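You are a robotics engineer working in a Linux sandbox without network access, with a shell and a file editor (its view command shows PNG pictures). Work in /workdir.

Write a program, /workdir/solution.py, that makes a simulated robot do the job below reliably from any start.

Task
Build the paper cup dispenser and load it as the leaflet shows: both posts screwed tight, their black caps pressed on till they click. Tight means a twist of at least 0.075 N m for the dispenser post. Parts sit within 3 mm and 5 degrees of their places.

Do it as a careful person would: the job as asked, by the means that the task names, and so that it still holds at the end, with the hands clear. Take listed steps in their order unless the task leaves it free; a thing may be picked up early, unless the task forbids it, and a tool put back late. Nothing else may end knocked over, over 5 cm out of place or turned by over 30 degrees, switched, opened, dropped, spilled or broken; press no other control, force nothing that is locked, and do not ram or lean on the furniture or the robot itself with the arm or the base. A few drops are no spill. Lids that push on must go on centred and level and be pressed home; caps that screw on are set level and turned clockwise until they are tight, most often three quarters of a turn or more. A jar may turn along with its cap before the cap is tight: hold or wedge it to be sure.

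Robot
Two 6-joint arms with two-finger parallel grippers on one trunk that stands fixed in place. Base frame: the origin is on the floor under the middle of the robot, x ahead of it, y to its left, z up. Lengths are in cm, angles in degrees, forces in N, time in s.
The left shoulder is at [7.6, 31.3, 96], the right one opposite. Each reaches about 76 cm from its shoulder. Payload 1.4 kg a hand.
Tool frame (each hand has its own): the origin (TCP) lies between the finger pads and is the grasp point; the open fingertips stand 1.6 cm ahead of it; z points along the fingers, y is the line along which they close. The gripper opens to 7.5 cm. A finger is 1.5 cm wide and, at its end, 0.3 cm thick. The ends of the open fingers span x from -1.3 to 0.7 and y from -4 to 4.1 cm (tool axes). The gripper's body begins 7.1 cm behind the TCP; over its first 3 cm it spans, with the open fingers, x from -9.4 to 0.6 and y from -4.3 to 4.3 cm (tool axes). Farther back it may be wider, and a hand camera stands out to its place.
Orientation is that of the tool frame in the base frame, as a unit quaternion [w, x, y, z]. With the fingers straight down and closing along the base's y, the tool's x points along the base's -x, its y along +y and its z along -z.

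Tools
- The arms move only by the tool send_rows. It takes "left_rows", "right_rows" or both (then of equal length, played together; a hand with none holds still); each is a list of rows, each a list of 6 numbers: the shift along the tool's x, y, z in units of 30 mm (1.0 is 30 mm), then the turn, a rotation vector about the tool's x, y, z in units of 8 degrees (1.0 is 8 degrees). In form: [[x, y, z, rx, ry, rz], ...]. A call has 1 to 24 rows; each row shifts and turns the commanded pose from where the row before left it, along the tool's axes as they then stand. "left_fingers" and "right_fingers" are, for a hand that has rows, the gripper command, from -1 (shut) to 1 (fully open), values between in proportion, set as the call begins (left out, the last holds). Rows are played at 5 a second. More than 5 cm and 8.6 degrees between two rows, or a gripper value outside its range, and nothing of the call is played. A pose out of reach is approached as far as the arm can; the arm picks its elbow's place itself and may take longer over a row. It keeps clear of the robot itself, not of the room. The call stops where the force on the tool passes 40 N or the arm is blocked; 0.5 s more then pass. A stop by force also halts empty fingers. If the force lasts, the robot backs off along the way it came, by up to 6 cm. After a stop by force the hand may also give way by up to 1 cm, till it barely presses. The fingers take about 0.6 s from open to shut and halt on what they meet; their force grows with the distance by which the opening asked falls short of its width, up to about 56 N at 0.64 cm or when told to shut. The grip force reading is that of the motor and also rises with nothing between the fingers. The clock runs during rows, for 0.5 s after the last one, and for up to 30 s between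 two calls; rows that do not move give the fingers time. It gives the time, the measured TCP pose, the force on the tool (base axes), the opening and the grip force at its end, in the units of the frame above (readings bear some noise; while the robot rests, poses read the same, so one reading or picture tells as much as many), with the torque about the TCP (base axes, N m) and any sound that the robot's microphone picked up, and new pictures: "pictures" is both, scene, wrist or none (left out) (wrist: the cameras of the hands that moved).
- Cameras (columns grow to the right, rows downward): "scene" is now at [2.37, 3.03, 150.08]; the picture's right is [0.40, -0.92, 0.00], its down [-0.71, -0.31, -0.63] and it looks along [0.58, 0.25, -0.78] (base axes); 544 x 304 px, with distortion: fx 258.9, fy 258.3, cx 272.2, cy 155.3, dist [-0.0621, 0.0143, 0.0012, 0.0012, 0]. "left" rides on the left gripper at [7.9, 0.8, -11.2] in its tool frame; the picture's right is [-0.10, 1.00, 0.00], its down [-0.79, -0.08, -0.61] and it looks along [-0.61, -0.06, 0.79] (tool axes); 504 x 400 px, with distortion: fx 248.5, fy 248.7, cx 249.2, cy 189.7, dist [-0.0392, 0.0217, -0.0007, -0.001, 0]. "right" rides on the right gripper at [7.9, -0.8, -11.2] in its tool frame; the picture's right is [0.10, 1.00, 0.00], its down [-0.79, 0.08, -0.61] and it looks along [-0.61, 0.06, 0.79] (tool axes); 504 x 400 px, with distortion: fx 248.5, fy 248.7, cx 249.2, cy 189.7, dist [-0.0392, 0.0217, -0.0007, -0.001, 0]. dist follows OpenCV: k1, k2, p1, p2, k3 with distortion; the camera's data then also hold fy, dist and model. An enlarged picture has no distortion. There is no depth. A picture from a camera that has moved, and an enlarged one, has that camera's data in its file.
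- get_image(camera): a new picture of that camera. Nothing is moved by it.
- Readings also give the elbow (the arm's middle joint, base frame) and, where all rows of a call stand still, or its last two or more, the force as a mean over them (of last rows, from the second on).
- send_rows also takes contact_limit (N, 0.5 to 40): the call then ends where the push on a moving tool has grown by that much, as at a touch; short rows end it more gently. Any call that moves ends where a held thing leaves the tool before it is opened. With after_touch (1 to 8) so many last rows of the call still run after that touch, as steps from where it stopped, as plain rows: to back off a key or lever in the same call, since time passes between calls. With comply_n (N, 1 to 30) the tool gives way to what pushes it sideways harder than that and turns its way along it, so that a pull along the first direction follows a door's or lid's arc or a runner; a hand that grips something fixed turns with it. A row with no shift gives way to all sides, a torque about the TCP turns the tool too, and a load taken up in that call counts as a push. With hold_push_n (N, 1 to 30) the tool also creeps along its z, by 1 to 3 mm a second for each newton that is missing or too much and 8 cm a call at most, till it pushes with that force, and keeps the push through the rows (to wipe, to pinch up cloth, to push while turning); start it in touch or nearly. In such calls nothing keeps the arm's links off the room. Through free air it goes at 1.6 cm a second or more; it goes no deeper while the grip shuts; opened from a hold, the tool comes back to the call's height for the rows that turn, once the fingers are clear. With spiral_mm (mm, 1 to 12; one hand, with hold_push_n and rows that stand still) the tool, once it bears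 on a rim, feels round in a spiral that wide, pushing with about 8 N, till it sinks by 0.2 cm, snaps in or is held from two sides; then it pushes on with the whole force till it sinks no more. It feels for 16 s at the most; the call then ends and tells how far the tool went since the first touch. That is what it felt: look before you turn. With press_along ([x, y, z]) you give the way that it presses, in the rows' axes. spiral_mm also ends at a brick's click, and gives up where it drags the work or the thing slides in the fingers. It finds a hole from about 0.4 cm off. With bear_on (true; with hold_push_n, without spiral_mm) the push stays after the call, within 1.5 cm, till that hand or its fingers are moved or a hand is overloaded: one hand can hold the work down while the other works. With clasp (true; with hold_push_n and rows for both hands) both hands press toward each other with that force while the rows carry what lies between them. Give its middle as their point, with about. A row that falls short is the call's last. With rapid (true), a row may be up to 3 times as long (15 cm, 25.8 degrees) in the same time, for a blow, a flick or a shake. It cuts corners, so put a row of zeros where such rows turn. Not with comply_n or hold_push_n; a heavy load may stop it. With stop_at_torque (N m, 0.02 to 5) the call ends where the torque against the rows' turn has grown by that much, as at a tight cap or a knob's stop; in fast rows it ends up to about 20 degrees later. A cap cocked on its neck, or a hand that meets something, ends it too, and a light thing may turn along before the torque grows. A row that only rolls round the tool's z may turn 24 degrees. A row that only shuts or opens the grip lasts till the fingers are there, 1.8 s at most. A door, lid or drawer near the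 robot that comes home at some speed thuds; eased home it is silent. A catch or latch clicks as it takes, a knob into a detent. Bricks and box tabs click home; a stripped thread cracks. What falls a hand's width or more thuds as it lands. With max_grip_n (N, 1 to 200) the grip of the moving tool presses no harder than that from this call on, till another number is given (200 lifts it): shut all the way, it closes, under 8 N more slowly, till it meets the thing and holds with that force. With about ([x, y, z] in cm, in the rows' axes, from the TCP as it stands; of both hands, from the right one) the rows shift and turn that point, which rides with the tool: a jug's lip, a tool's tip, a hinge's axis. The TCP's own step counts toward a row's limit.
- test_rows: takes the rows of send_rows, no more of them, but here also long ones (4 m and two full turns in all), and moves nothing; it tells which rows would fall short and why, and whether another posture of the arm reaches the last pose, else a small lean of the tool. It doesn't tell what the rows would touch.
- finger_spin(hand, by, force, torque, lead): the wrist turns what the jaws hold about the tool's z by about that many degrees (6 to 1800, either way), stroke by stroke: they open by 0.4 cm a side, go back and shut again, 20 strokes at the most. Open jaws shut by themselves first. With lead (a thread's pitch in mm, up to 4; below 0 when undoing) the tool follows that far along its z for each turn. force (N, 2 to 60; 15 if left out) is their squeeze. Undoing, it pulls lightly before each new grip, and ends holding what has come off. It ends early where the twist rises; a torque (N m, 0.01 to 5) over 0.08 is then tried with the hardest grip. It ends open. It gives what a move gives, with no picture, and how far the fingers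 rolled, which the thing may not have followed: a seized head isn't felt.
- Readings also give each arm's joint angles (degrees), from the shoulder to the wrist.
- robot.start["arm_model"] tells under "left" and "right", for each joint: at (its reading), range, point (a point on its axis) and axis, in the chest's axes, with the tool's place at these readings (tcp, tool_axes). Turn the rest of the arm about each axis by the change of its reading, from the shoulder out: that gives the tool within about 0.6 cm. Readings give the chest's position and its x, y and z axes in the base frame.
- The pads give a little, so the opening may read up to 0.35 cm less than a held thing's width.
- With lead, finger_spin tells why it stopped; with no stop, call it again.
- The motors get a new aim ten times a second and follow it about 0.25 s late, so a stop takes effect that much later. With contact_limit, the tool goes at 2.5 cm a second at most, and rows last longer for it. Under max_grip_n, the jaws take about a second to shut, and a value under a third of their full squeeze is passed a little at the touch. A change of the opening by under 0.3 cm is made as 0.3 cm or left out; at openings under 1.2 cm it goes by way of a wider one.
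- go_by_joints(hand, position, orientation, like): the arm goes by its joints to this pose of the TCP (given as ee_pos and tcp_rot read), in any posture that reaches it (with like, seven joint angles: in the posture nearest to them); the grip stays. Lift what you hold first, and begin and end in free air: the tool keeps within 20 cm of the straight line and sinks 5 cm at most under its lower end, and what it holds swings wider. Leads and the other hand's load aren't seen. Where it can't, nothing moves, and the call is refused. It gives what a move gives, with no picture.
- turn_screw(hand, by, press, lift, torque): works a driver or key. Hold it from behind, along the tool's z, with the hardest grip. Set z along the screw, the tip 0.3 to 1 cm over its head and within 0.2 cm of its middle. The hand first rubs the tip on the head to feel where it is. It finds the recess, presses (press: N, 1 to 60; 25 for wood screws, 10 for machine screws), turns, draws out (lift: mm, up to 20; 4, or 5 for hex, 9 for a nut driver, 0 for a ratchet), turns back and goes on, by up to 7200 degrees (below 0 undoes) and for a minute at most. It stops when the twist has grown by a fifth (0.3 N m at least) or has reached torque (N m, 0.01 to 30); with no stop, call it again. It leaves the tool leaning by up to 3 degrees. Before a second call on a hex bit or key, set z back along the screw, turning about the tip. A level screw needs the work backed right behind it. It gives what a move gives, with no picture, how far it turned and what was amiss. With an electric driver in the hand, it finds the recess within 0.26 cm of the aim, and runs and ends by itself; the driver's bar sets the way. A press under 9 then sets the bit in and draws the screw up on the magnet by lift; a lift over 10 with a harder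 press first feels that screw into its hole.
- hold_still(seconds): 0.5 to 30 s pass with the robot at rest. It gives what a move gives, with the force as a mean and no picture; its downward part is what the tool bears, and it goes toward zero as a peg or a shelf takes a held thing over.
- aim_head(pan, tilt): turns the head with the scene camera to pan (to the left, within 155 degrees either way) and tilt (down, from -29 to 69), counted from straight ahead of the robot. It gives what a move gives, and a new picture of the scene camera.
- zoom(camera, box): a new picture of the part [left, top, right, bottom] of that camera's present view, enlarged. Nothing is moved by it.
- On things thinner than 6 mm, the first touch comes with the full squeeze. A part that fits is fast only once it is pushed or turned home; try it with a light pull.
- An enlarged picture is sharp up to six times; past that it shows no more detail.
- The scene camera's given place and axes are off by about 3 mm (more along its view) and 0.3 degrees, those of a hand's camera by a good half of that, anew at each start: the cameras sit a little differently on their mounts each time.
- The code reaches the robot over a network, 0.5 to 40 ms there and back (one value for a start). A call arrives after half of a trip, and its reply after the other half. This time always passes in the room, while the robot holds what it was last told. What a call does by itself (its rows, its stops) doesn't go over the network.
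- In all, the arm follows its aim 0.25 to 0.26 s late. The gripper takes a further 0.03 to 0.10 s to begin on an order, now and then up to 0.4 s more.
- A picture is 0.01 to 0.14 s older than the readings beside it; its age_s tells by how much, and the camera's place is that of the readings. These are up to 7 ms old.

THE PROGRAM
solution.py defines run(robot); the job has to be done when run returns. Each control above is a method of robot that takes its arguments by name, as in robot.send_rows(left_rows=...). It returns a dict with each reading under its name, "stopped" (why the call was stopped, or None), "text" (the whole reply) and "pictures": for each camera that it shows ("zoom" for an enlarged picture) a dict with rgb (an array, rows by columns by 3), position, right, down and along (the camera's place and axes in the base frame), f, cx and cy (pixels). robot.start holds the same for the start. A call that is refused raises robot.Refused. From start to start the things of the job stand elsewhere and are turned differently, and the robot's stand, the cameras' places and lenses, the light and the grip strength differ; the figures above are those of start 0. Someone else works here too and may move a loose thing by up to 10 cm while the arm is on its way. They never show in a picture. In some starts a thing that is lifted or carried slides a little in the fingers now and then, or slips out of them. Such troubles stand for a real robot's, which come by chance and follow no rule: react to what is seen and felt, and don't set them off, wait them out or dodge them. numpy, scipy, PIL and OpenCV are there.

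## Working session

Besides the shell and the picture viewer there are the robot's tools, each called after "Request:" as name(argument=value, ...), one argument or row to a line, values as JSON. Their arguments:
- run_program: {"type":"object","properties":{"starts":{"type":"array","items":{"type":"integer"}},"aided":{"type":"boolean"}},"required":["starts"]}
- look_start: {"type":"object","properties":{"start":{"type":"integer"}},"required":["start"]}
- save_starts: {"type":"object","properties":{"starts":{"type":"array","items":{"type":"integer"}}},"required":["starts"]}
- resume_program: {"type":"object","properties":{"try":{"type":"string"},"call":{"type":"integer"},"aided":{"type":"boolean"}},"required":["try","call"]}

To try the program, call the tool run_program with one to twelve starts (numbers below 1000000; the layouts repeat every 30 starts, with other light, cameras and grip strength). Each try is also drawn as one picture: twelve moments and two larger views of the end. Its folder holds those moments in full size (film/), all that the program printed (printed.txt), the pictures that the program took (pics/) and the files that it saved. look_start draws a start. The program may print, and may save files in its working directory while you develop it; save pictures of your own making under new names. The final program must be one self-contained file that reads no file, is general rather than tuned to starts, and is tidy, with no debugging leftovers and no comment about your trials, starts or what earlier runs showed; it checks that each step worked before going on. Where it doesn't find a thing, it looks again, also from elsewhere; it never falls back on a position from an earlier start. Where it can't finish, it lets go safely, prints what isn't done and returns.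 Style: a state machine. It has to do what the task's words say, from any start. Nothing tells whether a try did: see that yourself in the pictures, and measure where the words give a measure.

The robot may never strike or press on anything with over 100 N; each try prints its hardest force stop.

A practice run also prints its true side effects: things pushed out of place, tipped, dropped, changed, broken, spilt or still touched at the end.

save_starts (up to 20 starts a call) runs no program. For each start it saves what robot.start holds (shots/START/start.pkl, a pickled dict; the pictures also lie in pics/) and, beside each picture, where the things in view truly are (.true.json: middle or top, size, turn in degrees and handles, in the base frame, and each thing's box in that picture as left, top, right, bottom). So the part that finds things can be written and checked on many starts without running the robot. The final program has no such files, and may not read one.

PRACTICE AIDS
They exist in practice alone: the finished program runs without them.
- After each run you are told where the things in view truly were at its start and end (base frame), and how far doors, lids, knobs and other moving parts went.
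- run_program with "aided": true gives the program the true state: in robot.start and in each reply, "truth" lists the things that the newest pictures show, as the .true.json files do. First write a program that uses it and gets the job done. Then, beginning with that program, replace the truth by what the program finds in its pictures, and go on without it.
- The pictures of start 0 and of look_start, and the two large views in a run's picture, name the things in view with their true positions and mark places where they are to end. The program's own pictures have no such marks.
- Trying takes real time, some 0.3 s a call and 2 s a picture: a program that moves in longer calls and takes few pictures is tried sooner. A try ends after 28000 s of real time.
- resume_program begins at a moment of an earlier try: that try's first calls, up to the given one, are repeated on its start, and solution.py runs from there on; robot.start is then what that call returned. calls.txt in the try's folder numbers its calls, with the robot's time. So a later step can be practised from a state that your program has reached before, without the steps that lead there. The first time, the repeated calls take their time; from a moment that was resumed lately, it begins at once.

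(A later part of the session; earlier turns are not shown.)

```bash
cd /workdir; cat src/60_bench.py src/70_job.py
```

```text
# ---------------------------------------------------------------- keeping track of the things

CAMERAS = ('scene', 'left', 'right')
OVERVIEW = np.array([(x, y, z) for x, z, half in ((22, 73, 54), (80, 73, 56), (66, 93, 50)) for y in (-half, 0, half)], float)
SEEN = 0.26  # the support that a thing's edges have at least if it is there


class Setback(Exception):
    """Something didn't work out, and things have to be found anew."""


class Bench:
    """Knows where the things are, and keeps that knowledge up to date by looking."""

    def __init__(self, link):
        self.link, self.belief = link, link.belief
        self.parts = [Part(kind, pose(rotation=turn_z(90))) for kind in KINDS for _ in range(kind.count)]
        self.foot, self.front = self.of(FOOT)[0], None

    def of(self, kind):
        return [part for part in self.parts if part.kind is kind]

    @property
    def things(self):
        """The things whose places are known."""
        return [part for part in self.parts if part.located and (part.parent is not self.foot or self.foot.located)]

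    @property
    def missing(self):
        return [part for part in self.parts if not part.located and part.kind not in (LEAFLET, BOARD)]

    def besides(self, part):
        return [thing for thing in self.things if not thing.rides_on(part)]

    def place(self, part, where, parent, root):
        """Takes a part to be at a pose, with a spread given as the square root of a covariance."""
        part.put(where, parent)
        part.located, part.score = True, 0
        self.belief.reset(part, root @ root.T)

    def pictures(self, *views):
        return [self.link.picture(*view) for view in views]

    def panorama(self, camera):
        return self.link.panorama(camera, OVERVIEW, 3 if camera == 'scene' else 2)

    def correct(self, pictures, expected=()):
        """Corrects all poses by some pictures, unless a thing that they should show isn't there."""
        fit = self.belief.fit(pictures, self.things)
        for part in expected:
            support, count = fit.match(part)
            if count > 15 and support < 0.8 * SEEN:
                fit.undo()
                raise Setback('the %s is not where it was' % part.name)
        self.belief.accept(fit)
        return fit

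    def best_of(self, pictures, part, starts, spread):
        """Fits a part from several poses, of which the first is the likeliest, and leaves it at the best."""
        results = []
        for start in starts:
            part.put(start, part.parent)
            support, count = Fit(pictures, [part], [part], spread(part), self.things).match()
            results.append((support * count / (count + 5) * (0.9 if results else 1), part.local))
        score, part.local = max(results, key=lambda result: result[0])
        return score

    # ------------------------------------------------------------ things on the table

    def survey(self):
        """Looks with all cameras for the things whose places aren't known."""
        wholes, panoramas = self.pictures(*[(camera,) for camera in CAMERAS]), [self.panorama(camera) for camera in CAMERAS]
        self.complete(wholes[:1], [LEAFLET])
        search = self.complete(panoramas[:1], [BOARD, FOOT])
        if self.things:
            self.front = self.front or search.scans[0].front_edge(min(thing.corners()[:, 0].min() for thing in self.things) - 1)
            for pictures in (wholes[:1], wholes[1:2], wholes[2:], panoramas):
                self.correct(pictures)
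            self.complete(panoramas, KINDS[2:])

    def complete(self, pictures, kinds):
        known = self.things
        search = Search(pictures, known, self.front or BENCH[0][0])
        for part in self.parts:
            if part.kind in kinds and not part.located:
                sighting = search.find(part.kind)
                if sighting.score > (SURE if part.kind in (LEAFLET, BOARD) else DOUBTFUL):
                    twins = [sighting.part.pose @ turned for turned in part.kind.turns]
                    part.put(min(twins, key=lambda twin: gap(twin, part.pose)[1]) if part is self.foot else twins[0])
                    self.place(part, part.pose, None, rest_spread(part, 0.6))
                    known[:] = self.things
                    self.belief.accept(self.belief.fit(pictures, [part], known))
        return search

    def check(self):
        """Forgets the places of the things that the scene camera no longer sees there."""
        search = Search([self.panorama('scene')], self.things)
        for part in self.things:
            if part.parent is None and part.kind is not LEAFLET:
                search.known[:] = self.besides(part)
                search.prepare(part.kind)
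                twin = Part(part.kind, part.pose)
                score = search.judge(twin)
                hidden = search.scans[0].colour(part)[1] < 0.5
                if not hidden and (score < 0.5 * part.score or score < 0.1 or norm(twin.middle - part.middle) > 0.8):
                    part.located = False
                part.score = score * (not hidden)

    def examine(self, part):
        """Makes sure, in enlarged pictures, that a part is there and which way round it lies."""
        kind, starts = part.kind, [part.pose]
        pictures = self.pictures(*[(camera, part.corners()) for camera in CAMERAS])
        if kind.round and len(kind.sides) == 1:
            starts.append(part.pose @ kind.flip)
        if kind is CAP:
            turned = [pose(rotation=turn_z(yaw)) @ rest for rest in kind.rests for yaw in kind.yaws(rest, 1.2)]
            starts += [shifted(start, part.middle - apply(start, (0, 0, kind.height / 2))) for start in turned]
        part.located = self.best_of(pictures, part, starts, rest_spread) > SEEN
        if part.located:
            self.place(part, part.pose, None, rest_spread(part))
            self.correct(pictures)

    # ------------------------------------------------------------ things in the hand and on the foot

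    def expect_slip(self, part, size=1.0):
        root = size * slip_spread(part)
        self.belief.loosen(part, root @ root.T)

    def find_in_hand(self, arm):
        """Finds how the part sits in the fingers, even after a slide, and tells whether it could."""
        part, tool = arm.held, arm.pose @ pose(FINGERTIP / 2)
        pictures = self.pictures((arm.side, part.corners()))
        steps = [np.zeros(6)] + [sign * step for sign in (-1, 1) for step in np.diag((0.8, 0, 0.8, 0, 12, 0))[[0, 2, 4]]]
        starts = [tool @ twist(step) @ inverse(tool) @ part.pose for step in steps + [2.2 * step for step in steps[1:]]]
        if not part.kind.round:
            pivot = pose(tool[:3, 3], part.pose[:3, :3])
            starts += [pivot @ pose(rotation=turn_z(yaw)) @ inverse(pivot) @ part.pose for yaw in (-24, -12, 12, 24)]
        before = part.local
        found = self.best_of(pictures, part, starts, lambda held: 2 * slip_spread(held)) > 0.7 * SEEN
        if not found:
            part.local = before
        self.place(part, part.pose, arm.hand, slip_spread(part))
        self.correct(pictures)
        return found

    def find_on_foot(self, part, place, cameras):
        """Looks for a part at its place on the foot and on the way down there, and tells whether it is there."""
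        fitting = part.kind.fitting
        heights = [0] + [0.4 * step for step in range(1, 3)] + list(np.arange(1.4, fitting.rims[0].height - fitting.seat + 0.8, 0.8))
        starts = [self.foot.pose @ raised(place, height) for height in heights]
        part.put(starts[0], self.foot)
        part.located = False
        pictures = self.pictures(*[(camera, part.corners((-1, heights[-1] + part.kind.height))) for camera in cameras])
        self.correct(pictures)
        part.located = self.best_of(pictures, part, starts, seat_spread) > 0.8 * SEEN
        if part.located:
            self.place(part, part.pose, self.foot, seat_spread(part))
            self.correct(pictures)
        return part.located


def slip_spread(part):
    tool = part.parent.pose
    return spread_of(part, tool[:3, :3], apply(tool, FINGERTIP / 2), (0.15, 0.07, 0.15, 1.5, 2.2, 1.5))


def seat_spread(part):
    return spread_of(part, np.eye(3), part.position, (0.1, 0.1, 0.2, 2.5, 2.5, 1))
# ---------------------------------------------------------------- the job

Step = collections.namedtuple('Step', 'kind side text')
STEPS = [Step(POST, 1, 'left post screwed tight'), Step(POST, -1, 'right post screwed tight'),
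         Step(BLUE_PLATE, 0, 'blue plate put on'), Step(COLLAR, 0, 'collar put in'), Step(TUBE, 0, 'tube put in'),
         Step(WHITE_PLATE, 0, 'white plate put on'), Step(CAP, 1, 'left cap pressed on'), Step(CAP, -1, 'right cap pressed on'),
         Step(CUPS, 0, 'cups loaded'), Step(LID, 0, 'lid pressed home')]
TIGHT = 0.11  # N m
STROKE = 120
THREAD = 1440  # degrees from the start of a post's thread to its end
HOVER = 1.8  # height over the first rim at which a part is brought in
PATIENCE = 8  # setbacks in one step

# Poses of the left hand, as place, bearing and tilt; the right one mirrors them.
LOOKOUTS = [((28, 45, 101), -33, 36), ((26, 36, 103), -10, 8), ((36, 50, 103), -65, 25), ((36, 30, 106), 5, 30)]
CALIBRATION = [((32, 30, 96), 0, 10), ((34, 20, 92), -60, 20), ((40, 32, 95), 10, 30)]


def mirrored(arm, place, bearing, tilt):
    sign = np.sign(ARM_BASE[arm.side][1])
    return tool_pose(np.multiply(place, (1, sign, 1)), bearing * sign, tilt)


class Job:
    """The state machine. Each state is a method that returns the next one."""

    def __init__(self, robot):
        self.link = Link(robot)
        self.bench = Bench(self.link)
        self.arms, self.belief, self.foot = self.link.arms, self.link.belief, self.bench.foot
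        self.planner = Planner(self.arms, self.bench)
        self.fitted = []
        self.step, self.part, self.plan, self.rim, self.cameras = STEPS[0], None, None, None, None
        self.direct = self.on_foot = False
        self.setbacks = self.misses = self.turned = self.yaw = 0

    # ------------------------------------------------------------ helpers

    @property
    def due(self):
        return STEPS[len(self.fitted)]

    @property
    def fitting(self):
        return self.step.kind.fitting

    @property
    def arm(self):
        return self.plan.arm

    @property
    def helper(self):
        return next(arm for arm in self.arms.values() if arm is not self.arm)

    def look(self, *views, expected=()):
        """Takes pictures, each given as a camera and the points to enlarge, and corrects all poses by them."""
        return self.bench.correct(self.bench.pictures(*views), expected)

    def travel(self, arm, goal):
        route = self.planner.route(arm, goal, arm.opening, arm.load)
        if route is None:
            raise Setback('no free way for the %s arm' % arm.side)
        ensure(arm.follow(*route))

    def park(self, arm, lookout=LOOKOUTS[0]):
        goal = mirrored(arm, *lookout)
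        if gap(arm.pose, goal)[0] > 3:
            self.travel(arm, goal)
        if arm.held is None and arm.opening < FULL_OPENING - 0.3:
            arm.open(FULL_OPENING)

    def seat(self, height):
        """The pose in the foot's frame of the present part when it is over its place, at some height."""
        return pose((self.step.side * POST_SPAN, 0, height), turn_z(self.yaw))

    def over(self, height):
        """The pose of the hand at which the part in it is over its place, at some height."""
        return self.foot.pose @ self.seat(height) @ inverse(self.part.local)

    def offset(self):
        """Where the part is: sideways from its place, and up from the foot."""
        return apply(inverse(self.foot.pose), self.part.position) - self.seat(0)[:3, 3]

    def holds(self):
        return -0.6 < self.arm.opening - self.plan.grasp.width < 0.4 and self.arm.opening > 0.08

    def check_hold(self):
        if not self.holds():
            raise Setback('the %s is not in the fingers' % self.part.name)

    def adopt(self, plan):
        self.plan, self.yaw = plan, azimuth((inverse(self.foot.pose) @ plan.place)[:3, 0])

    def goal(self):
        """The pose at which the hand may let go of the present part, and how far it has to come down to it."""
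        place = self.foot.pose @ pose((self.step.side * POST_SPAN, 0, self.fitting.released))
        return place, self.fitting.rims[0].height + HOVER - self.fitting.released

    def built_by_then(self):
        """Stand-ins for the parts that are yet to be fitted before the present one."""
        steps = STEPS[len(self.fitted):STEPS.index(self.step)]
        return [Body(kind.name, pose((side * POST_SPAN, 0, kind.fitting.seat)), kind.shape, self.foot) for kind, side, _ in steps]

    def spares(self):
        """The parts that would do for the present step: one that is on the foot already, else those on the table."""
        parts = [part for part in self.bench.of(self.step.kind) if part.located and part not in self.fitted]
        parts = [part for part in parts if part.parent is self.foot] or parts
        return sorted(parts, key=lambda part: -self.step.side * part.position[1])

    def plan_for(self, part, first_leg, direct):
        """Plans a part's way to its place, or its first leg by way of the table, and tells whether there is one."""
        plan = first_leg(*self.goal()) if direct else self.planner.relay(part, *self.goal(), first_leg, self.built_by_then())
        if plan:
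            self.part, self.direct = part, direct
            self.adopt(plan)
        return plan is not None

    # ------------------------------------------------------------ states: finding and planning

    def start(self):
        for arm in self.arms.values():
            arm.line(mirrored(arm, *LOOKOUTS[0]), step=4.5)
        self.search()
        return self.calibrate

    def search(self):
        """Looks for what is missing, from one pair of lookouts after another."""
        for lookout in LOOKOUTS:
            if self.bench.missing:
                for arm in self.arms.values():
                    self.park(arm, lookout)
                self.bench.survey()
        for arm in self.arms.values():
            self.park(arm)

    def calibrate(self):
        for arm in self.arms.values():
            for lookout in CALIBRATION:
                route = self.planner.route(arm, mirrored(arm, *lookout), arm.opening)
                if route and route[1].min() > 1.5:
                    ensure(arm.follow(*route))
                    self.look((arm.side,))
            self.park(arm)
        return self.review

    def review(self):
        """Clears the view and makes sure that all things are where they are thought to be."""
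        for arm in self.arms.values():
            self.park(arm)
        if len(self.fitted) == len(STEPS):
            return None
        self.bench.check()
        if not all(part.located for part in self.bench.parts if part.kind is not LEAFLET):
            self.bench.survey()
        self.search()
        if not self.foot.located:
            raise Setback('the foot is not to be seen')
        return self.redirect if self.part and self.arm.held else self.look_ahead

    def look_ahead(self):
        """Moves a part out from where the growing dispenser would keep the hands from it."""
        for self.step in STEPS[len(self.fitted) + 1:]:
            for part in self.spares():
                with self.planner.imagining(self.built_by_then()):
                    cut_off = norm(part.middle - self.foot.position) < 20 and not self.planner.can_pick(part)
                if cut_off and self.setbacks < 3:
                    self.bench.examine(part)
                    if part.located and self.plan_for(part, functools.partial(self.planner.transfer, part), False):
                        return self.pick
        return self.choose

    def choose(self):
        """Finds the part for the step that is due and a way to take it to its place, if need be by way of the table."""
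        self.step = self.due
        for part in self.spares():
            if part.parent is None:
                self.bench.examine(part)
        for direct, part in itertools.product((True, False), self.spares()):
            if self.plan_for(part, functools.partial(self.planner.transfer, part), direct):
                return self.pick
        raise Setback(('no way to take the %s to its place' if self.spares() else 'the %s is not to be seen') % self.step.kind.name)

    def redirect(self):
        """Plans anew for the part in hand, as it now sits in the fingers."""
        first_leg = functools.partial(self.planner.delivery, self.arm, self.plan.grasp.width)
        if self.step is self.due and self.plan_for(self.part, first_leg, True):
            return self.carry
        if self.plan_for(self.part, first_leg, False):
            return self.set_down
        raise Setback('no way to put the %s down' % self.part.name)

    # ------------------------------------------------------------ states: taking and carrying

    def pick(self):
        arm, part, grasp = self.arm, self.part, self.plan.grasp

        def tool(back):
            return part.pose @ self.plan.pick @ grasp.tool @ pose((0, 0, -back))

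        arm.open(grasp.opening)
        self.travel(arm, tool(4.5))
        self.belief.loosen(part, (0.1, 0.1, 0.1, 0.5, 0.5, 0))
        self.look((arm.side,), (arm.side, part.corners()), expected=[part])
        ensure(arm.line(tool(1.8), step=1.5))
        self.look((arm.side, part.corners()), expected=[part])
        ensure(arm.line(tool(0), step=1))
        arm.settle(tool(0), slack=vec(0.08, 0.08, 0.12, 1.2, 1.2, 1.2), tries=5)
        arm.grip(part.kind.grip)
        self.check_hold()
        self.on_foot = part.parent is self.foot
        part.put(part.pose @ self.plan.pick, arm.hand)
        self.bench.place(part, part.pose, arm.hand, slip_spread(part))
        arm.held = part
        if self.on_foot and part.kind is POST and self.offset()[2] < self.fitting.caught and lean(part.pose) < 5:
            self.adopt(self.plan._replace(place=part.pose))
            return self.screw
        return self.lift

    def lift(self):
        rise = self.fitting.rims[0].height + HOVER - self.offset()[2] if self.on_foot else 3
        ensure(self.arm.line(raised(self.arm.pose, rise), step=1))
        self.check_hold()
        self.bench.find_in_hand(self.arm)
        self.turned = 0
        return self.redirect if self.direct else self.set_down

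    def set_down(self):
        """Puts the part on the table, to take it another way."""
        arm, part, place = self.arm, self.part, self.plan.place
        self.travel(arm, raised(place, 2.5) @ inverse(part.local))
        self.check_hold()
        self.bench.find_in_hand(arm)
        self.look((arm.side,))
        ensure(arm.line(raised(place, 1) @ inverse(part.local), step=1))
        arm.settle(raised(place, 0.6) @ inverse(part.local), part.local[:3, 3], vec(0.3, 0.3, 0.3, 1.5, 1.5, 5), tries=3)
        arm.feed(raised(place, -0.3) @ inverse(part.local), part.local[:3, 3], push=0.5)
        self.let_go()
        self.bench.place(part, part.pose, None, rest_spread(part))
        arm.line(arm.pose @ pose((0, 0, -4.5)), step=1.2)
        self.setbacks += 1
        return self.review if self.setbacks <= PATIENCE else self.give_up

    def carry(self):
        arm, part, helper = self.arm, self.part, self.helper
        self.rim = self.fitting.rims[0]
        self.travel(arm, self.over(self.rim.height + HOVER))
        self.check_hold()
        before = part.local
        self.bench.find_in_hand(arm)
        self.look((arm.side,), ('scene', self.foot.corners((0, 20))), expected=[self.foot])
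        if gap(before, part.local)[1] > 8 or gap(before, part.local)[0] > 1.2:
            raise Setback('the %s has slid in the fingers' % part.name)
        self.cameras = [arm.side, 'scene']
        self.look_close()
        lookouts = self.planner.lookout(helper, self.zone(), part.position - arm.camera.position)
        route = lookouts and self.planner.route(helper, lookouts[0], FULL_OPENING)
        if route:
            ensure(helper.follow(*route))
            self.look((helper.side,))
            self.cameras = [arm.side, helper.side]
        return self.align

    # ------------------------------------------------------------ states: fitting

    def zone(self):
        return self.part.corners((self.rim.level - 2.5, min(self.part.kind.height, self.rim.level + 3)))

    def look_close(self):
        self.check_hold()
        return self.look(*[(camera, self.zone()) for camera in self.cameras])

    @property
    def tip(self):
        """The point of the part, in the tool's axes, that meets the present rim."""
        return apply(self.part.local, (0, 0, self.rim.level))

    @property
    def slack(self):
        """How closely the part has to be placed and turned."""
        return vec(self.rim.slack, self.rim.slack, 0.25, 0.9, 0.9, 5.4 if self.part.kind.round else 9 * self.rim.slack)

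    def lower(self, height, slack=None, wiggles=(0.8, 1.3, 1.8)):
        """Lowers the part to a height, wiggling it where it is held up, and tells whether it got there."""
        for force in wiggles:
            if self.arm.feed(self.over(height), self.tip, slack):
                return True
            self.arm.wiggle(self.tip, force, 0 if self.part.kind.round else 2 * force)
            self.check_hold()
        return self.arm.feed(self.over(height), self.tip, slack)

    def align(self):
        """Brings the part just over the present rim."""
        if self.rim is self.fitting.rims[0]:
            ensure(self.arm.line(self.over(self.rim.height + 1), step=1))
        else:
            self.lower(self.rim.height + 0.8, 2.5 * self.slack, wiggles=())
        for _ in range(3):
            self.bench.expect_slip(self.part, 0.3)
            self.look_close()
            before = self.offset()
            self.arm.settle(self.over(self.rim.height + 0.35), self.tip, self.slack, tries=6)
            if norm(self.offset() - before) < 0.11 + self.rim.slack:
                break
        return self.insert

    def insert(self):
        """Takes the part past the present rim."""
        part, rims = self.part, self.fitting.rims
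        past = self.fitting.caught if self.rim is rims[-1] else self.rim.height - 0.5
        if self.lower(max(self.rim.height - 0.6, past - 0.1), self.slack):
            self.lower(past - 0.1)
        self.bench.expect_slip(part)
        self.look_close()
        if self.offset()[2] < past + 0.1 and lean(part.pose) < 6 and norm(self.offset()[:2]) < 0.25 + 4 * self.rim.slack:
            self.misses = 0
            if self.rim is not rims[-1]:
                self.rim = rims[rims.index(self.rim) + 1]
                return self.align
            return self.screw if part.kind is POST else self.slide
        self.misses += 1
        if self.misses % 4 == 0:
            raise Setback('the %s does not go in' % part.name)
        ensure(self.arm.line(raised(self.arm.pose, self.rim.height + 1.2 - self.offset()[2]), step=1))
        self.bench.find_in_hand(self.arm)
        return self.align

    def slide(self):
        """Takes the part as far down to its seat as the hand can go."""
        arm, part, fitting = self.arm, self.part, self.fitting
        heights = np.arange(self.offset()[2], fitting.seat - 0.3, -0.2)
        if len(heights):
            q = joints_for(arm.side, np.array([self.over(height) for height in heights]))
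            free = (joint_room(q) > 3) & (self.planner.room(arm, q, release_opening(self.plan.grasp), skip=[part]) > 0.3)
            lowest = min(heights[max(np.argmin(np.r_[free, False]) - 1, 0)], fitting.released)
            self.lower(max(lowest, fitting.seat + 0.4))
            self.lower(lowest, wiggles=())
        return self.press if part.kind in (CAP, LID) else self.release

    def press(self):
        """Presses the lid home, or a cap until it clicks."""
        for force in (10, 15, 20, 24) if self.part.kind is CAP else (15,):
            if not self.clicked():
                self.arm.press(self.tip, force)
        return self.release

    def clicked(self):
        return self.part.kind is CAP and ('snap' in self.link.sounds or 'click' in self.link.sounds)

    def screw(self):
        """Turns the post, stroke by stroke, until two strokes in a row end at the full twist."""
        arm, post = self.arm, self.part
        self.park(self.helper)
        tools, at, first, last = self.planner.strokes(arm, post, self.over(1.5), STROKE)
        self.mount(1.5)

        def sweep(start, end, rise, **options):
            picks = np.linspace(start, end, 2 + abs(start - end) // 2).round().astype(int)[1:]
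            return arm.run([arm.hand.joints(raised(tools[k], rise)) for k in picks], **options)

        stops = 0
        for stroke in range(60):
            if stroke:
                sweep(at, first, 0.1, opening=2.8, wait=2)
                arm.settle(tools[first], slack=vec(0.25, 0.25, 0.6, 2, 2, 2), tries=2)
                at = first
            reply = sweep(at, last, -0.3, free=False, opening=0, wait=4, max_grip_n=post.kind.grip, stop_at_torque=TIGHT)
            self.check_hold()
            before, at = at, int(np.argmin([gap(tool, arm.pose)[1] for tool in tools]))
            self.turned += gap(tools[before], tools[at])[1]
            stops = stops + 1 if 'torque' in (reply['stopped'] or '') else 0
            if stops >= (2 if self.turned > THREAD - 150 else 6):
                return self.release
            if self.turned > THREAD + 500:
                break
        self.turned = 0
        raise Setback('the post does not get tight')

    def mount(self, height):
        """Takes the part to be at its place on the foot, at some height."""
        spread = np.diag((0.04, 0.04, 0.04, 0.3, 0.3, 0 if self.part.kind.round else 0.4))
        self.bench.place(self.part, self.foot.pose @ self.seat(height), self.foot, spread)
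        self.arm.held = None

    def let_go(self):
        self.arm.open(release_opening(self.plan.grasp))
        self.arm.held = None

    def release(self):
        self.let_go()
        self.mount(self.fitting.seat)
        self.arm.line(self.arm.pose @ pose((0, 0, -4.5)), step=1.2)
        return self.inspect

    def inspect(self):
        """Sees whether the part sits as it should."""
        part, seat = self.part, self.seat(self.fitting.seat)
        self.belief.loosen(self.foot, (0.05, 0.05, 0, 0, 0, 0.4))
        if not self.bench.find_on_foot(part, seat, CAMERAS):
            raise Setback('the %s is not at its place' % part.name)
        distance = norm((self.offset() - seat[2, 3] * UP) * (1, 1, 0.8))
        tilt = angle_between(part.pose[:3, 2], self.foot.pose[:3, 2])
        if distance > 0.3 or tilt > 4 or (part.kind is CAP and not self.clicked()):
            raise Setback('the %s does not sit right' % part.name)
        self.mount(self.fitting.seat)
        self.fitted.append(part)
        self.part, self.link.sounds = None, ''
        self.setbacks = self.misses = self.turned = 0
        return self.review

    # ------------------------------------------------------------ states: setbacks

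    def after(self, trouble):
        """The state that follows a setback."""
        print('Setback: %s.' % trouble)
        self.setbacks += 1
        return self.recover if self.setbacks <= PATIENCE else self.give_up if self.setbacks <= PATIENCE + 2 else None

    def recover(self):
        """Gets the hands out of the way, with the part if it is still held."""
        if self.part:
            arm, part = self.arm, self.part
            at_place = norm(self.offset()[:2]) < 2 and self.offset()[2] < self.fitting.rims[0].height + HOVER + 1
            if arm.held and self.holds():
                if at_place:
                    arm.line(raised(arm.pose, self.fitting.rims[0].height + HOVER - self.offset()[2]), step=1)
                self.bench.find_in_hand(arm)
            else:
                dropped = arm.held is not None
                if dropped:
                    part.put(part.pose)
                    part.located, arm.held = False, None
                if arm.opening < release_opening(self.plan.grasp) - 0.3:
                    self.let_go()
                if part.parent is not None and not part.located:
                    part.put(part.pose)
                if dropped and at_place:
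                    self.park(arm)
                    if not self.bench.find_on_foot(part, self.seat(self.fitting.seat), CAMERAS):
                        part.put(part.pose)
        return self.review

    def give_up(self):
        """Puts down what is held and draws the hands back."""
        if self.part and self.arm.held and self.holds():
            places = [place for tilt in self.part.kind.tilts for place in itertools.islice(self.planner.stopovers(self.part, tilt), 100)]
            plan = next(filter(None, (self.planner.delivery(self.arm, self.plan.grasp.width, place, 2.5) for place in places)), None)
            if plan:
                self.plan = plan
                self.set_down()
        for arm in self.arms.values():
            self.park(arm)
        return None


def ensure(reply):
    if reply['stopped']:
        raise Setback('a move was ' + reply['stopped'].split(';')[0])


def run(robot):
    job = Job(robot)
    state = job.start
    while state:
        try:
            state = state()
        except (Setback, robot.Refused) as trouble:
            state = job.after(trouble)
    undone = [step.text for step in STEPS[len(job.fitted):]]
    print('Not done: %s.' % ', '.join(undone) if undone else 'The dispenser is built and loaded.')
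```

```bash
cd /workdir; cat src/30_fit.py src/35_scan.py
```

```text
# ---------------------------------------------------------------- fitting shapes to pictures

CHANNELS = np.float32([[0.58, -1.8, -1.0], [0.58, 1.8, -1.0], [0.58, 0, 2.0]])  # brightness and two hues, which bear less noise


class Picture:
    """An undistorted picture and the body of the camera that took it."""

    def __init__(self, data, camera, blockers=()):
        self.rgb, self.f, self.centre = data['rgb'], data['f'], vec(data['cx'], data['cy']) - 0.5
        self.camera, self.blockers = camera, list(blockers)
        self.size = vec(self.rgb.shape[1], self.rgb.shape[0])
        level = max(float(np.percentile(self.rgb[::4, ::4], 75)), 40.0)
        self.smooth = cv2.GaussianBlur(np.sqrt((self.rgb.astype(np.float32) + 6) / level) * 100 @ CHANNELS, (0, 0), 0.9)
        self.noise = 0.15 + float(np.median(norm(np.diff(self.smooth[::5], axis=1), axis=2)))

    def project(self, points):
        local = apply(inverse(self.camera.pose), points)
        return local[..., :2] / np.maximum(local[..., 2:], 0.5) * self.f + self.centre

    def ray(self, pixels):
        flat = (np.asarray(pixels, float) - self.centre) / self.f
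        return np.concatenate([flat, np.ones_like(flat[..., :1])], -1) @ self.camera.pose[:3, :3].T

    def on_level(self, pixels, z):
        """Where the rays through these pixels meet the level z."""
        eye, ray = self.camera.position, self.ray(pixels)
        return eye + ray * ((z - eye[2]) / ray[..., 2:])

    def inside(self, pixels, border=3):
        return ((pixels > border) & (pixels < self.size - 1 - border)).all(-1)

    def sample(self, image, pixels):
        pixels = pixels.astype(np.float32)
        return cv2.remap(image, pixels[..., 0], pixels[..., 1], cv2.INTER_LINEAR, borderMode=cv2.BORDER_REPLICATE)


class Outline:
    """The edge points of one body that one picture should show."""

    def __init__(self, picture, body, others=(), pitch=7.0, screened=True):
        self.picture, self.body = picture, body
        place, camera = body.pose, picture.camera.pose
        eye = camera[:3, 3]
        middle = apply(place, (body.shape[0].low + body.shape[0].high) / 2)
        spacing = np.clip(pitch * norm(middle - eye) / picture.f, 0.08, 1.5)
        curves = [c for solid in body.shape for c in solid.edges(apply(inverse(place), eye), spacing)]
        points = apply(place, np.vstack([c[0] for c in curves]))
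        tangents = np.vstack([c[1] for c in curves]) @ place[:3, :3].T
        keep = np.flatnonzero(picture.inside(picture.project(points)) & ((points - eye) @ camera[:3, 2] > 2))
        keep = keep[~body.hides(points[keep], eye, -0.03)]
        for other in others:
            if other is not body:
                keep = keep[~other.hides(points[keep], eye, -0.03)]
        for other in picture.blockers if screened else ():
            keep = keep[~other.hides(points[keep], eye, 0.25)]
        self.curve = np.concatenate([np.full(len(c[0]), i) for i, c in enumerate(curves)])[keep]
        self.points, tangents = points[keep], tangents[keep]
        self.pixels = picture.project(self.points)
        along = picture.project(self.points + 0.01 * tangents / norm(tangents, axis=1)[:, None]) - self.pixels
        self.along = along / np.maximum(norm(along, axis=1), 1e-9)[:, None]
        self.across = self.along[:, ::-1] * (1, -1)
        local = apply(inverse(camera), self.points)
        self.scale = picture.f / local[:, 2]
        pull = np.c_[self.across, -(self.across * local[:, :2]).sum(1) / local[:, 2]]
        self.pull = (pull * self.scale[:, None]) @ camera[:3, :3].T

    def __len__(self):
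        return len(self.points)

    def jacobian(self, body):
        """Pixels that each point moves across its edge for a step of the body, in the body's axes."""
        sign = int(self.body.rides_on(body)) - int(self.picture.camera.rides_on(body))
        place = body.pose
        moment = np.radians(np.cross(self.points - place[:3, 3], self.pull))
        return sign * np.c_[self.pull @ place[:3, :3], moment @ place[:3, :3]]

    def strength(self, reach):
        """Edge strength, from 0 to 1, at whole pixel steps across each point."""
        steps = np.arange(-reach - 1, reach + 2)[None, :, None]
        grid = self.pixels[:, None] + steps * self.across[:, None]
        rows = [self.picture.sample(self.picture.smooth, grid + k * self.along[:, None]) for k in (-2.5, 0, 2.5)]
        mean = (rows[0] + rows[1] + rows[2]) / 3
        slope = norm(mean[:, 2:] - mean[:, :-2], axis=2) / 2
        slope = np.maximum(slope - norm(rows[2] - rows[0], axis=2)[:, 1:-1] / 8, 0)
        return slope * self.picture.inside(grid[:, 1:-1], 1) / self.picture.noise

    def candidates(self, reach, count):
        """Offsets and weights of the strongest edges across each point."""
        slope = self.strength(reach)
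        left, mid, right = slope[:, :-2], slope[:, 1:-1], slope[:, 2:]
        peaks = np.where((mid > left) & (mid >= right), mid, 0)
        best = np.argsort(-peaks, axis=1)[:, :count]
        left, mid, right, peaks = (np.take_along_axis(a, best, 1) for a in (left, mid, right, peaks))
        fine = np.clip(0.5 * (right - left) / np.maximum(2 * mid - left - right, 1e-6), -0.5, 0.5)
        peaks = np.maximum(peaks - 0.7, 0)
        return best + 1 - reach + fine, peaks / (peaks + 2.0)


def coarse_search(jacobian, start, offsets, weights, reach):
    """Looks, by sampling, for the step that puts most points on edges."""
    rng = np.random.default_rng(0)
    thin = slice(None, None, 1 + len(jacobian) // 500)
    jacobian, offsets, weights = jacobian[thin], offsets[thin], weights[thin]
    _, effect, ways = np.linalg.svd(jacobian, full_matrices=False)
    ways = ways[:max(1, (effect > 0.6 * math.sqrt(len(jacobian))).sum())]
    jacobian, start = (jacobian @ ways.T).astype(np.float32), ways @ start
    steps = np.arange(-reach, reach + 1)
    rows = np.arange(len(jacobian)) * len(steps)
    seeds, spread, blur = -start[None], 1.15, max(reach / 9, 1.5)
    for count, kept in ((4000, 24), (2400, 12), (1500, 6), (1200, 1)):
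        table = (weights[..., None] * np.exp(-0.5 * ((steps - offsets[..., None]) / blur) ** 2)).max(1)
        table = table - 0.5 * table.mean(1, keepdims=True)
        table[:, [0, -1]] = 0
        trials = seeds[np.arange(count) % len(seeds)] + spread * rng.standard_normal((count, len(start)))
        trials[:len(seeds)] = seeds
        moves = np.clip(np.rint(trials.astype(np.float32) @ jacobian.T).astype(int) + reach, 0, 2 * reach)
        score = table.ravel()[moves + rows].mean(1) - 0.002 * ((trials + start) ** 2).sum(1)
        seeds = trials[np.argsort(-score)[:kept]]
        spread, blur = spread * 0.36, max(blur * 0.62, 1.2)
    return seeds[0] @ ways


class Fit:
    """Moves the loose bodies until the edges of the parts lie on the edges in the pictures.

    root is a square root of the covariance of the loose bodies' poses, each in its own axes.
    """

    def __init__(self, pictures, parts, loose, root, others=(), search=True):
        self.pictures, self.parts, self.others = pictures, parts, list(parts) + [o for o in others if o not in parts]
        self.loose, self.root = loose, root
        self.priors = [body.local.copy() for body in loose]
        self.state = np.zeros(root.shape[1])
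        self.covariance = np.eye(len(self.state))
        self.outlines, self.support = [], np.zeros(0)
        for reach in ([None] if search else []) + [9, 5]:
            self.improve(reach)

    def improve(self, reach):
        outlines = [Outline(picture, part, self.others) for picture in self.pictures for part in self.parts]
        self.outlines = outlines = [o for o in outlines if len(o) > 3]
        if not outlines:
            return
        jacobian = np.vstack([np.hstack([o.jacobian(body) for body in self.loose]) for o in outlines]) @ self.root
        search = reach is None
        if search:
            reach = int(np.clip(2.8 * np.percentile(norm(jacobian, axis=1), 85), 9, 110))
        found = [o.candidates(reach, 3 + reach // 9) for o in outlines]
        offsets, weights = np.vstack([f[0] for f in found]), np.vstack([f[1] for f in found])
        scale = np.concatenate([o.scale for o in outlines])
        step = coarse_search(jacobian, self.state, offsets, weights, reach) if search else 0 * self.state
        floor = 0.6 + 0.012 * scale
        for width in np.geomspace(max(reach / 22, 2.5) if reach > 5 else 1.2, 0.5, 9):
            spread = np.hypot(floor, width)
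            miss = offsets - (jacobian @ step)[:, None]
            share = weights * np.exp(-0.5 * (miss / spread[:, None]) ** 2)
            self.support = share.max(1)
            share /= share.sum(1, keepdims=True) + 0.12
            trust = share.sum(1) / spread ** 2 * 0.4
            normal = (jacobian.T * trust) @ jacobian + np.eye(len(step))
            push = jacobian.T @ ((share * miss).sum(1) / spread ** 2 * 0.4) - self.state - step
            step = step + np.linalg.solve(normal, push)
        self.state, self.covariance = self.state + step, np.linalg.inv(normal)
        for body, prior, change in zip(self.loose, self.priors, (self.root @ self.state).reshape(-1, 6)):
            body.local = prior @ twist(change)

    def match(self, body=None):
        """Mean support, from 0 to 1, that the pictures give to a part's edges, and how many points show."""
        if not self.outlines:
            return 0.0, 0
        mine = np.concatenate([np.full(len(o), body in (None, o.body)) for o in self.outlines])
        return (float(self.support[mine].mean()) if mine.any() else 0.0), int(mine.sum())

    def undo(self):
        for body, prior in zip(self.loose, self.priors):
            body.local = prior


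class Belief:
    """A Kalman filter over the poses of all bodies: hands, cameras and parts."""
    JITTER = vec(0.008, 0.008, 0.008, 0.03, 0.03, 0.03)

    def __init__(self):
        self.slots, self.covariance = {}, np.zeros((0, 0))

    def reset(self, body, spread):
        """Forgets what was known of a body. spread is a covariance or a list of standard deviations."""
        if body not in self.slots:
            self.slots[body] = slice(len(self.covariance), len(self.covariance) + len(spread))
            self.covariance = np.pad(self.covariance, (0, len(spread)))
        self.scale(body, np.zeros(len(spread)))
        self.loosen(body, spread)

    def scale(self, body, factors):
        self.covariance[self.slots[body]] *= factors[:, None]
        self.covariance[:, self.slots[body]] *= factors

    def loosen(self, body, spread):
        slot = self.slots[body]
        self.covariance[slot, slot] += np.diag(np.square(spread)) if np.ndim(spread) == 1 else spread

    def mapping(self, bodies):
        out = np.zeros((len(bodies), 6, len(self.covariance)))
        for rows, body in zip(out, bodies):
            rows[:, self.slots[body]] = body.basis()
        return out.reshape(6 * len(bodies), -1)

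    def fit(self, pictures, parts, others=(), search=True):
        """Fits parts to pictures. The result counts only once it is accepted."""
        seen = list(parts) + [picture.camera for picture in pictures]
        loose = [body for body in self.slots if any(s.rides_on(body) for s in seen)]
        mapping = self.mapping(loose)
        variances, ways = np.linalg.eigh(mapping @ self.covariance @ mapping.T + np.diag(np.tile(self.JITTER, len(loose)) ** 2))
        fit = Fit(pictures, parts, loose, ways * np.sqrt(variances), others, search)
        fit.gain = self.covariance @ mapping.T @ ways / np.sqrt(variances)
        return fit

    def accept(self, fit):
        fit.undo()
        change = fit.gain @ fit.state
        self.covariance = self.covariance - fit.gain @ (np.eye(len(fit.state)) - fit.covariance) @ fit.gain.T
        for body, slot in self.slots.items():
            body.correct(change[slot])

    def doubt(self, body, other, point):
        """The covariance of a point's place on one body, as seen from another."""
        bodies = [b for b in self.slots if body.rides_on(b) != other.rides_on(b)]
        rows = []
        for b in bodies:
            axes = b.pose[:3, :3]
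            rows.append(np.c_[axes, np.radians(np.cross(axes.T, point - b.position)).T] * (1 if body.rides_on(b) else -1))
        mapping = np.hstack(rows) @ self.mapping(bodies)
        return mapping @ self.covariance @ mapping.T
# ---------------------------------------------------------------- finding things

Sighting = collections.namedtuple('Sighting', 'score part')
BENCH = (vec(14, -62), vec(94, 62))  # the corners of the area in which things are sought
DIRECTIONS = 8
COARSE = 6  # pixels to a cell of a mask
SURE, DOUBTFUL = 0.3, 0.16  # scores of sightings


def area_grid(area, step):
    return np.stack(np.meshgrid(*[np.arange(a, b, step) for a, b in zip(*area)], [TABLE]), -1).reshape(-1, 3)


def floor_under(points, things):
    """The height of the table, or of a board or the foot, under each of some points."""
    out = np.full(len(points), TABLE)
    for thing in things:
        if thing.kind in (BOARD, FOOT):
            slab, local = thing.shape[0], apply(inverse(thing.pose), points)
            out[grid_distance(slab.grid, slab.origin, local[:, 0], local[:, 1]) < 0] = TABLE + slab.top
    return out


def spread_of(part, axes, point, spreads):
    """A square root of the covariance of a part's pose, from spreads along some axes and about them through a point."""
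    shifts = np.vstack([part.pose[:3, :3].T @ axes, np.zeros((3, 3))])
    ways = np.c_[shifts, screws(part.pose, np.tile(point, (3, 1)), axes.T)] * spreads
    ways[5] *= not part.kind.round
    return ways


def rest_spread(part, shift=None):
    """The spread of a thing that has just been sighted at rest."""
    kind = part.kind
    shift, lift = shift or 0.2 + kind.size / 70, 0.3 if kind.grasps else 0.02
    tilt = 6 if kind.round else 2 if kind.grasps or kind is LEAFLET else 0.1
    return spread_of(part, np.eye(3), part.middle, (shift, shift, lift, tilt, tilt, 3 + 30 / kind.size))


def likeness(tones, colours):
    """How well, from 0 to 1, some tones suit one of some colours."""
    misses = [(((tones - np.float32(mean)) / np.float32(spread)) ** 2).sum(-1) for mean, spread in colours]
    return 1 / (1 + 0.25 * np.min(misses, 0)) ** 2


class Scan:
    """The colours and the edges of one picture, made ready for a search."""

    def __init__(self, picture, known):
        self.picture, self.known, self.masks = picture, known, {}
        logs = np.log(cv2.GaussianBlur(picture.rgb.astype(np.float32), (0, 0), 1.2) + 4)
        self.tones = np.stack([logs.mean(2), logs[..., 1] - logs[..., 0], logs[..., 2] - logs[..., 1]], -1)
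        spots = area_grid((vec(28, -45), vec(70, 45)), 1.5)
        spots = spots[self.shows(spots, self.covered(picture.blockers))]
        on_board = floor_under(spots, [thing for thing in known if thing.kind is BOARD]) > TABLE
        self.tones -= np.median(self.values(self.tones, spots) - np.outer(on_board, GREEN[0]), 0) if len(spots) else 0
        self.scale = picture.f / (np.median(norm(spots - picture.camera.position, axis=1)) if len(spots) else 50)

    def slopes(self):
        """Edge strength, from 0 to 1, in each of some directions."""
        across, down = (cv2.Sobel(self.picture.smooth, -1, *order, scale=0.125 / self.picture.noise) for order in ((1, 0), (0, 1)))
        squares = [np.einsum('ijk,ijk->ij', a, b) for a, b in ((across, across), (across, down), (down, down))]
        weights = [(math.cos(a) ** 2, math.sin(2 * a), math.sin(a) ** 2) for a in np.arange(DIRECTIONS) * np.pi / DIRECTIONS]
        slopes = np.sqrt(np.abs(np.tensordot(np.float32(weights), squares, 1)))
        slopes = np.maximum(slopes - np.roll(slopes, DIRECTIONS // 2, 0) - 0.5, 0)
        return slopes / (slopes + 1.5)

    def covered(self, bodies):
        """A coarse mask of the pixels that some bodies fill."""
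        picture, eye = self.picture, self.picture.camera.position
        pixels = np.stack(np.meshgrid(*[np.arange(COARSE / 2, side + COARSE / 2, COARSE) for side in picture.size]), -1)
        for body in bodies:
            if body not in self.masks:
                self.masks[body] = body.hides(eye + 150 * picture.ray(pixels.reshape(-1, 2)), eye, 0.1).reshape(pixels.shape[:2])
        return sum((self.masks[body] for body in bodies), np.zeros(pixels.shape[:2], np.uint8)) > 0

    def shows(self, points, mask):
        pixels = self.picture.project(points)
        out = self.picture.inside(pixels)
        columns, rows = (pixels[out] // COARSE).astype(int).T
        out[out] = ~mask[rows, columns]
        return out

    def values(self, image, points, *layer):
        columns, rows = np.moveaxis(np.clip(self.picture.project(points) + 0.5, 0, self.picture.size - 1).astype(int), -1, 0)
        return image[(*layer, rows, columns)]

    def prepare(self, kind):
        """Gets ready for one kind. The hands, the known parts and the rims of boards and foot are masked."""
        self.mask = self.covered(self.picture.blockers + [thing for thing in self.known if thing.kind.grasps])
        self.free = cv2.resize(np.float32(~self.mask), None, fx=COARSE, fy=COARSE, interpolation=cv2.INTER_NEAREST)
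        for thing in self.known:
            if thing.kind in (BOARD, FOOT):
                for pixel in Outline(self.picture, thing, pitch=2, screened=False).pixels:
                    cv2.circle(self.free, np.rint(pixel).astype(int).tolist(), 3, 0, -1)
        self.blur = int(0.5 * kind.step * self.scale) * 2 + 3
        self.colours = likeness(self.tones, kind.colours)
        slopes = self.slopes * self.free[:self.tones.shape[0], :self.tones.shape[1]]
        self.edges = np.array([cv2.dilate(layer, np.ones((self.blur, self.blur))) for layer in slopes])
        self.hints = cv2.blur(self.colours * cv2.blur(self.edges.max(0), (2 * self.blur,) * 2), (self.blur,) * 2)
        self.edges -= 0.6 * cv2.blur(self.edges.mean(0), (5 * self.blur,) * 2)

    def colour(self, part):
        """How well a part's colour suits it and stands out from what is around it, and the share of it that shows."""
        core = apply(part.pose, part.kind.core)
        shown = self.shows(core, self.mask)
        if not shown.any():
            return 0, 0
        corners, ways = self.picture.project(apply(part.pose, part.shape[0].corners)), circle(0, 0, 1, count=20)
        around = corners[(corners @ ways.T).argmax(0)] + ways * 0.6 * self.picture.f / norm(part.middle - self.picture.camera.position)
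        inside, spread = self.values(self.tones, core[shown]), np.multiply(part.kind.colours[0][1], 0.4)
        blends = likeness(self.picture.sample(self.tones, around[None]), [(np.median(inside, 0), spread)]).mean()
        return likeness(inside, part.kind.colours).mean() * max(1 - 1.3 * blends, 0.03), shown.mean()

    def edginess(self, part, shifts):
        """The strength of the edges along a part's outline, for each of some shifts of it and each point that shows."""
        outline = Outline(self.picture, part, pitch=max(part.kind.size * self.scale / 18, 3), screened=False)
        ways = np.rint(np.arctan2(outline.across[:, 1], outline.across[:, 0]) * DIRECTIONS / np.pi).astype(int) % DIRECTIONS
        shown = self.shows(outline.points, self.mask) if len(shifts) == 1 else slice(None)
        return self.values(self.edges, outline.points[shown] + shifts[:, None], ways[shown])

    def guesses(self, kind, spots):
        """Parts, resting on some of the spots, that suit both colours and edges, the best first."""
        spots, out = spots[self.picture.inside(self.picture.project(spots))], []
        reach = int(0.5 * kind.size * self.scale) | 1
        hints = cv2.dilate(self.hints, np.ones((reach, reach)))
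        for rest in kind.rests:
            likely = spots[self.values(hints, spots + apply(rest, (0, 0, kind.height / 2))) > 0.2]
            blocks = np.floor(likely[:, :2] / max(kind.size, 10)) @ (1, 100)
            for block, yaw in itertools.product(np.unique(blocks), kind.yaws(rest, 3 * kind.step)):
                near = likely[blocks == block]
                part, shifts = Part(kind, pose(near.mean(0), turn_z(yaw)) @ rest), near - near.mean(0)
                colour = self.values(self.colours, apply(part.pose, kind.core[:20]) + shifts[:, None]).mean(1)
                shifts, colour = shifts[colour > 0.3], colour[colour > 0.3]
                if len(shifts):
                    edges = self.edginess(part, shifts)
                    scores = edges.sum(1) / (edges.shape[1] + 4) * np.sqrt(colour)
                    out += [(scores[k], Part(kind, shifted(part.pose, shifts[k]))) for k in np.argsort(-scores)[:3]]
        return [part for _, part in sorted(out, key=lambda guess: -guess[0])]

    def front_edge(self, before):
        """The x of the table's front edge: the first long line across the picture, from some x toward the robot."""
        xs, ys = np.arange(before, BENCH[0][0], -0.1), np.linspace(-35, 35, 140)
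        lines = np.stack(np.broadcast_arrays(xs[:, None, None] + np.linspace(-0.06, 0.06, 41)[:, None] * ys, ys, TABLE), -1)
        strength = self.values(self.slopes, lines, DIRECTIONS // 2).mean(2).max(1)
        return xs[np.argmax(strength > 0.35)] if strength.max() > 0.35 else xs[-1]


class Search:
    """Looks for things at rest in some pictures that were taken at one moment, the first by the scene camera."""

    def __init__(self, pictures, known, front=BENCH[0][0]):
        self.pictures, self.known, self.front = pictures, known, front
        self.scans = [Scan(picture, known) for picture in pictures]

    def is_free(self, part):
        """Whether a part is on the table, before the leaflet and inside no known thing."""
        core, eye = apply(part.pose, part.kind.core), self.pictures[0].camera.position
        clashes = [thing.hides(core, eye, -0.05) if thing.kind is LEAFLET else thing.distance(core) < 0.1
                   for thing in self.known if thing.kind is not BOARD]
        return part.middle[0] > self.front and all(clash.mean() < 0.25 for clash in clashes)

    def colour(self, part):
        """How well the colours suit a part. One that shows in a single picture of several counts less."""
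        values, shares = np.transpose([scan.colour(part) for scan in self.scans])
        shown = min(shares.sum() / (0.5 * len(shares)), 1)
        return np.prod(values ** (shares / shares.sum())) * shown if shown else 0.0

    def promise(self, part):
        """A quick score of a guess, by all pictures."""
        colour = self.colour(part)
        if colour < 0.08 or not self.is_free(part):
            return 0.0
        edges = np.hstack([scan.edginess(part, np.zeros((1, 3))) for scan in self.scans])
        return edges.sum() / (edges.size + 4) * math.sqrt(colour)

    def judge(self, part):
        """Fits a part to the pictures and gives a score for the result."""
        fit, scans = Fit(self.pictures, [part], [part], rest_spread(part), self.known), dict(zip(self.pictures, self.scans))
        free = np.concatenate([[]] + [scans[o.picture].values(scans[o.picture].free, o.points) for o in fit.outlines])
        support = fit.support @ free / (len(free) + 3) if len(free) else 0
        return support * math.sqrt(self.colour(part)) * self.is_free(part) * (1 - lean(part.pose) / 1500)

    def prepare(self, kind):
        for scan in self.scans:
            scan.prepare(kind)

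    def find(self, kind):
        """The best sighting of a kind that is none of the known things."""
        spots = area_grid((vec(self.front, BENCH[0][1]), BENCH[1]), kind.step)
        spots[:, 2] = floor_under(spots, self.known)
        self.prepare(kind)
        sightings = [Sighting(0, None)]
        for scan in self.scans:
            guesses = distinct(scan.guesses(kind, spots)[:1500], 150, 0.08, 10)
            for part in distinct(sorted(guesses, key=self.promise, reverse=True), 8, 0.2, 25):
                sightings.append(Sighting(self.judge(part), part))
            best = max(sightings, key=lambda sighting: sighting.score)
            if best.score > SURE:
                break
        return best


def distinct(parts, count, share, angle):
    """The first so many parts that differ from those before them by a share of their size or by some angle."""
    out, middles, axes = [], np.zeros((0, 3)), np.zeros((0, 3))
    for part in parts:
        axis = part.pose[:3, 2 if part.kind.round else 0]
        alike = (norm(middles - part.middle, axis=1) < 0.3 + share * part.kind.size) & (axes @ axis > math.cos(math.radians(angle)))
        if not (alike & (np.abs(middles[:, 2] - part.middle[2]) < 0.5)).any():
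            out.append(part)
            middles, axes = np.vstack([middles, part.middle]), np.vstack([axes, axis])
        if len(out) == count:
            break
    return out
```

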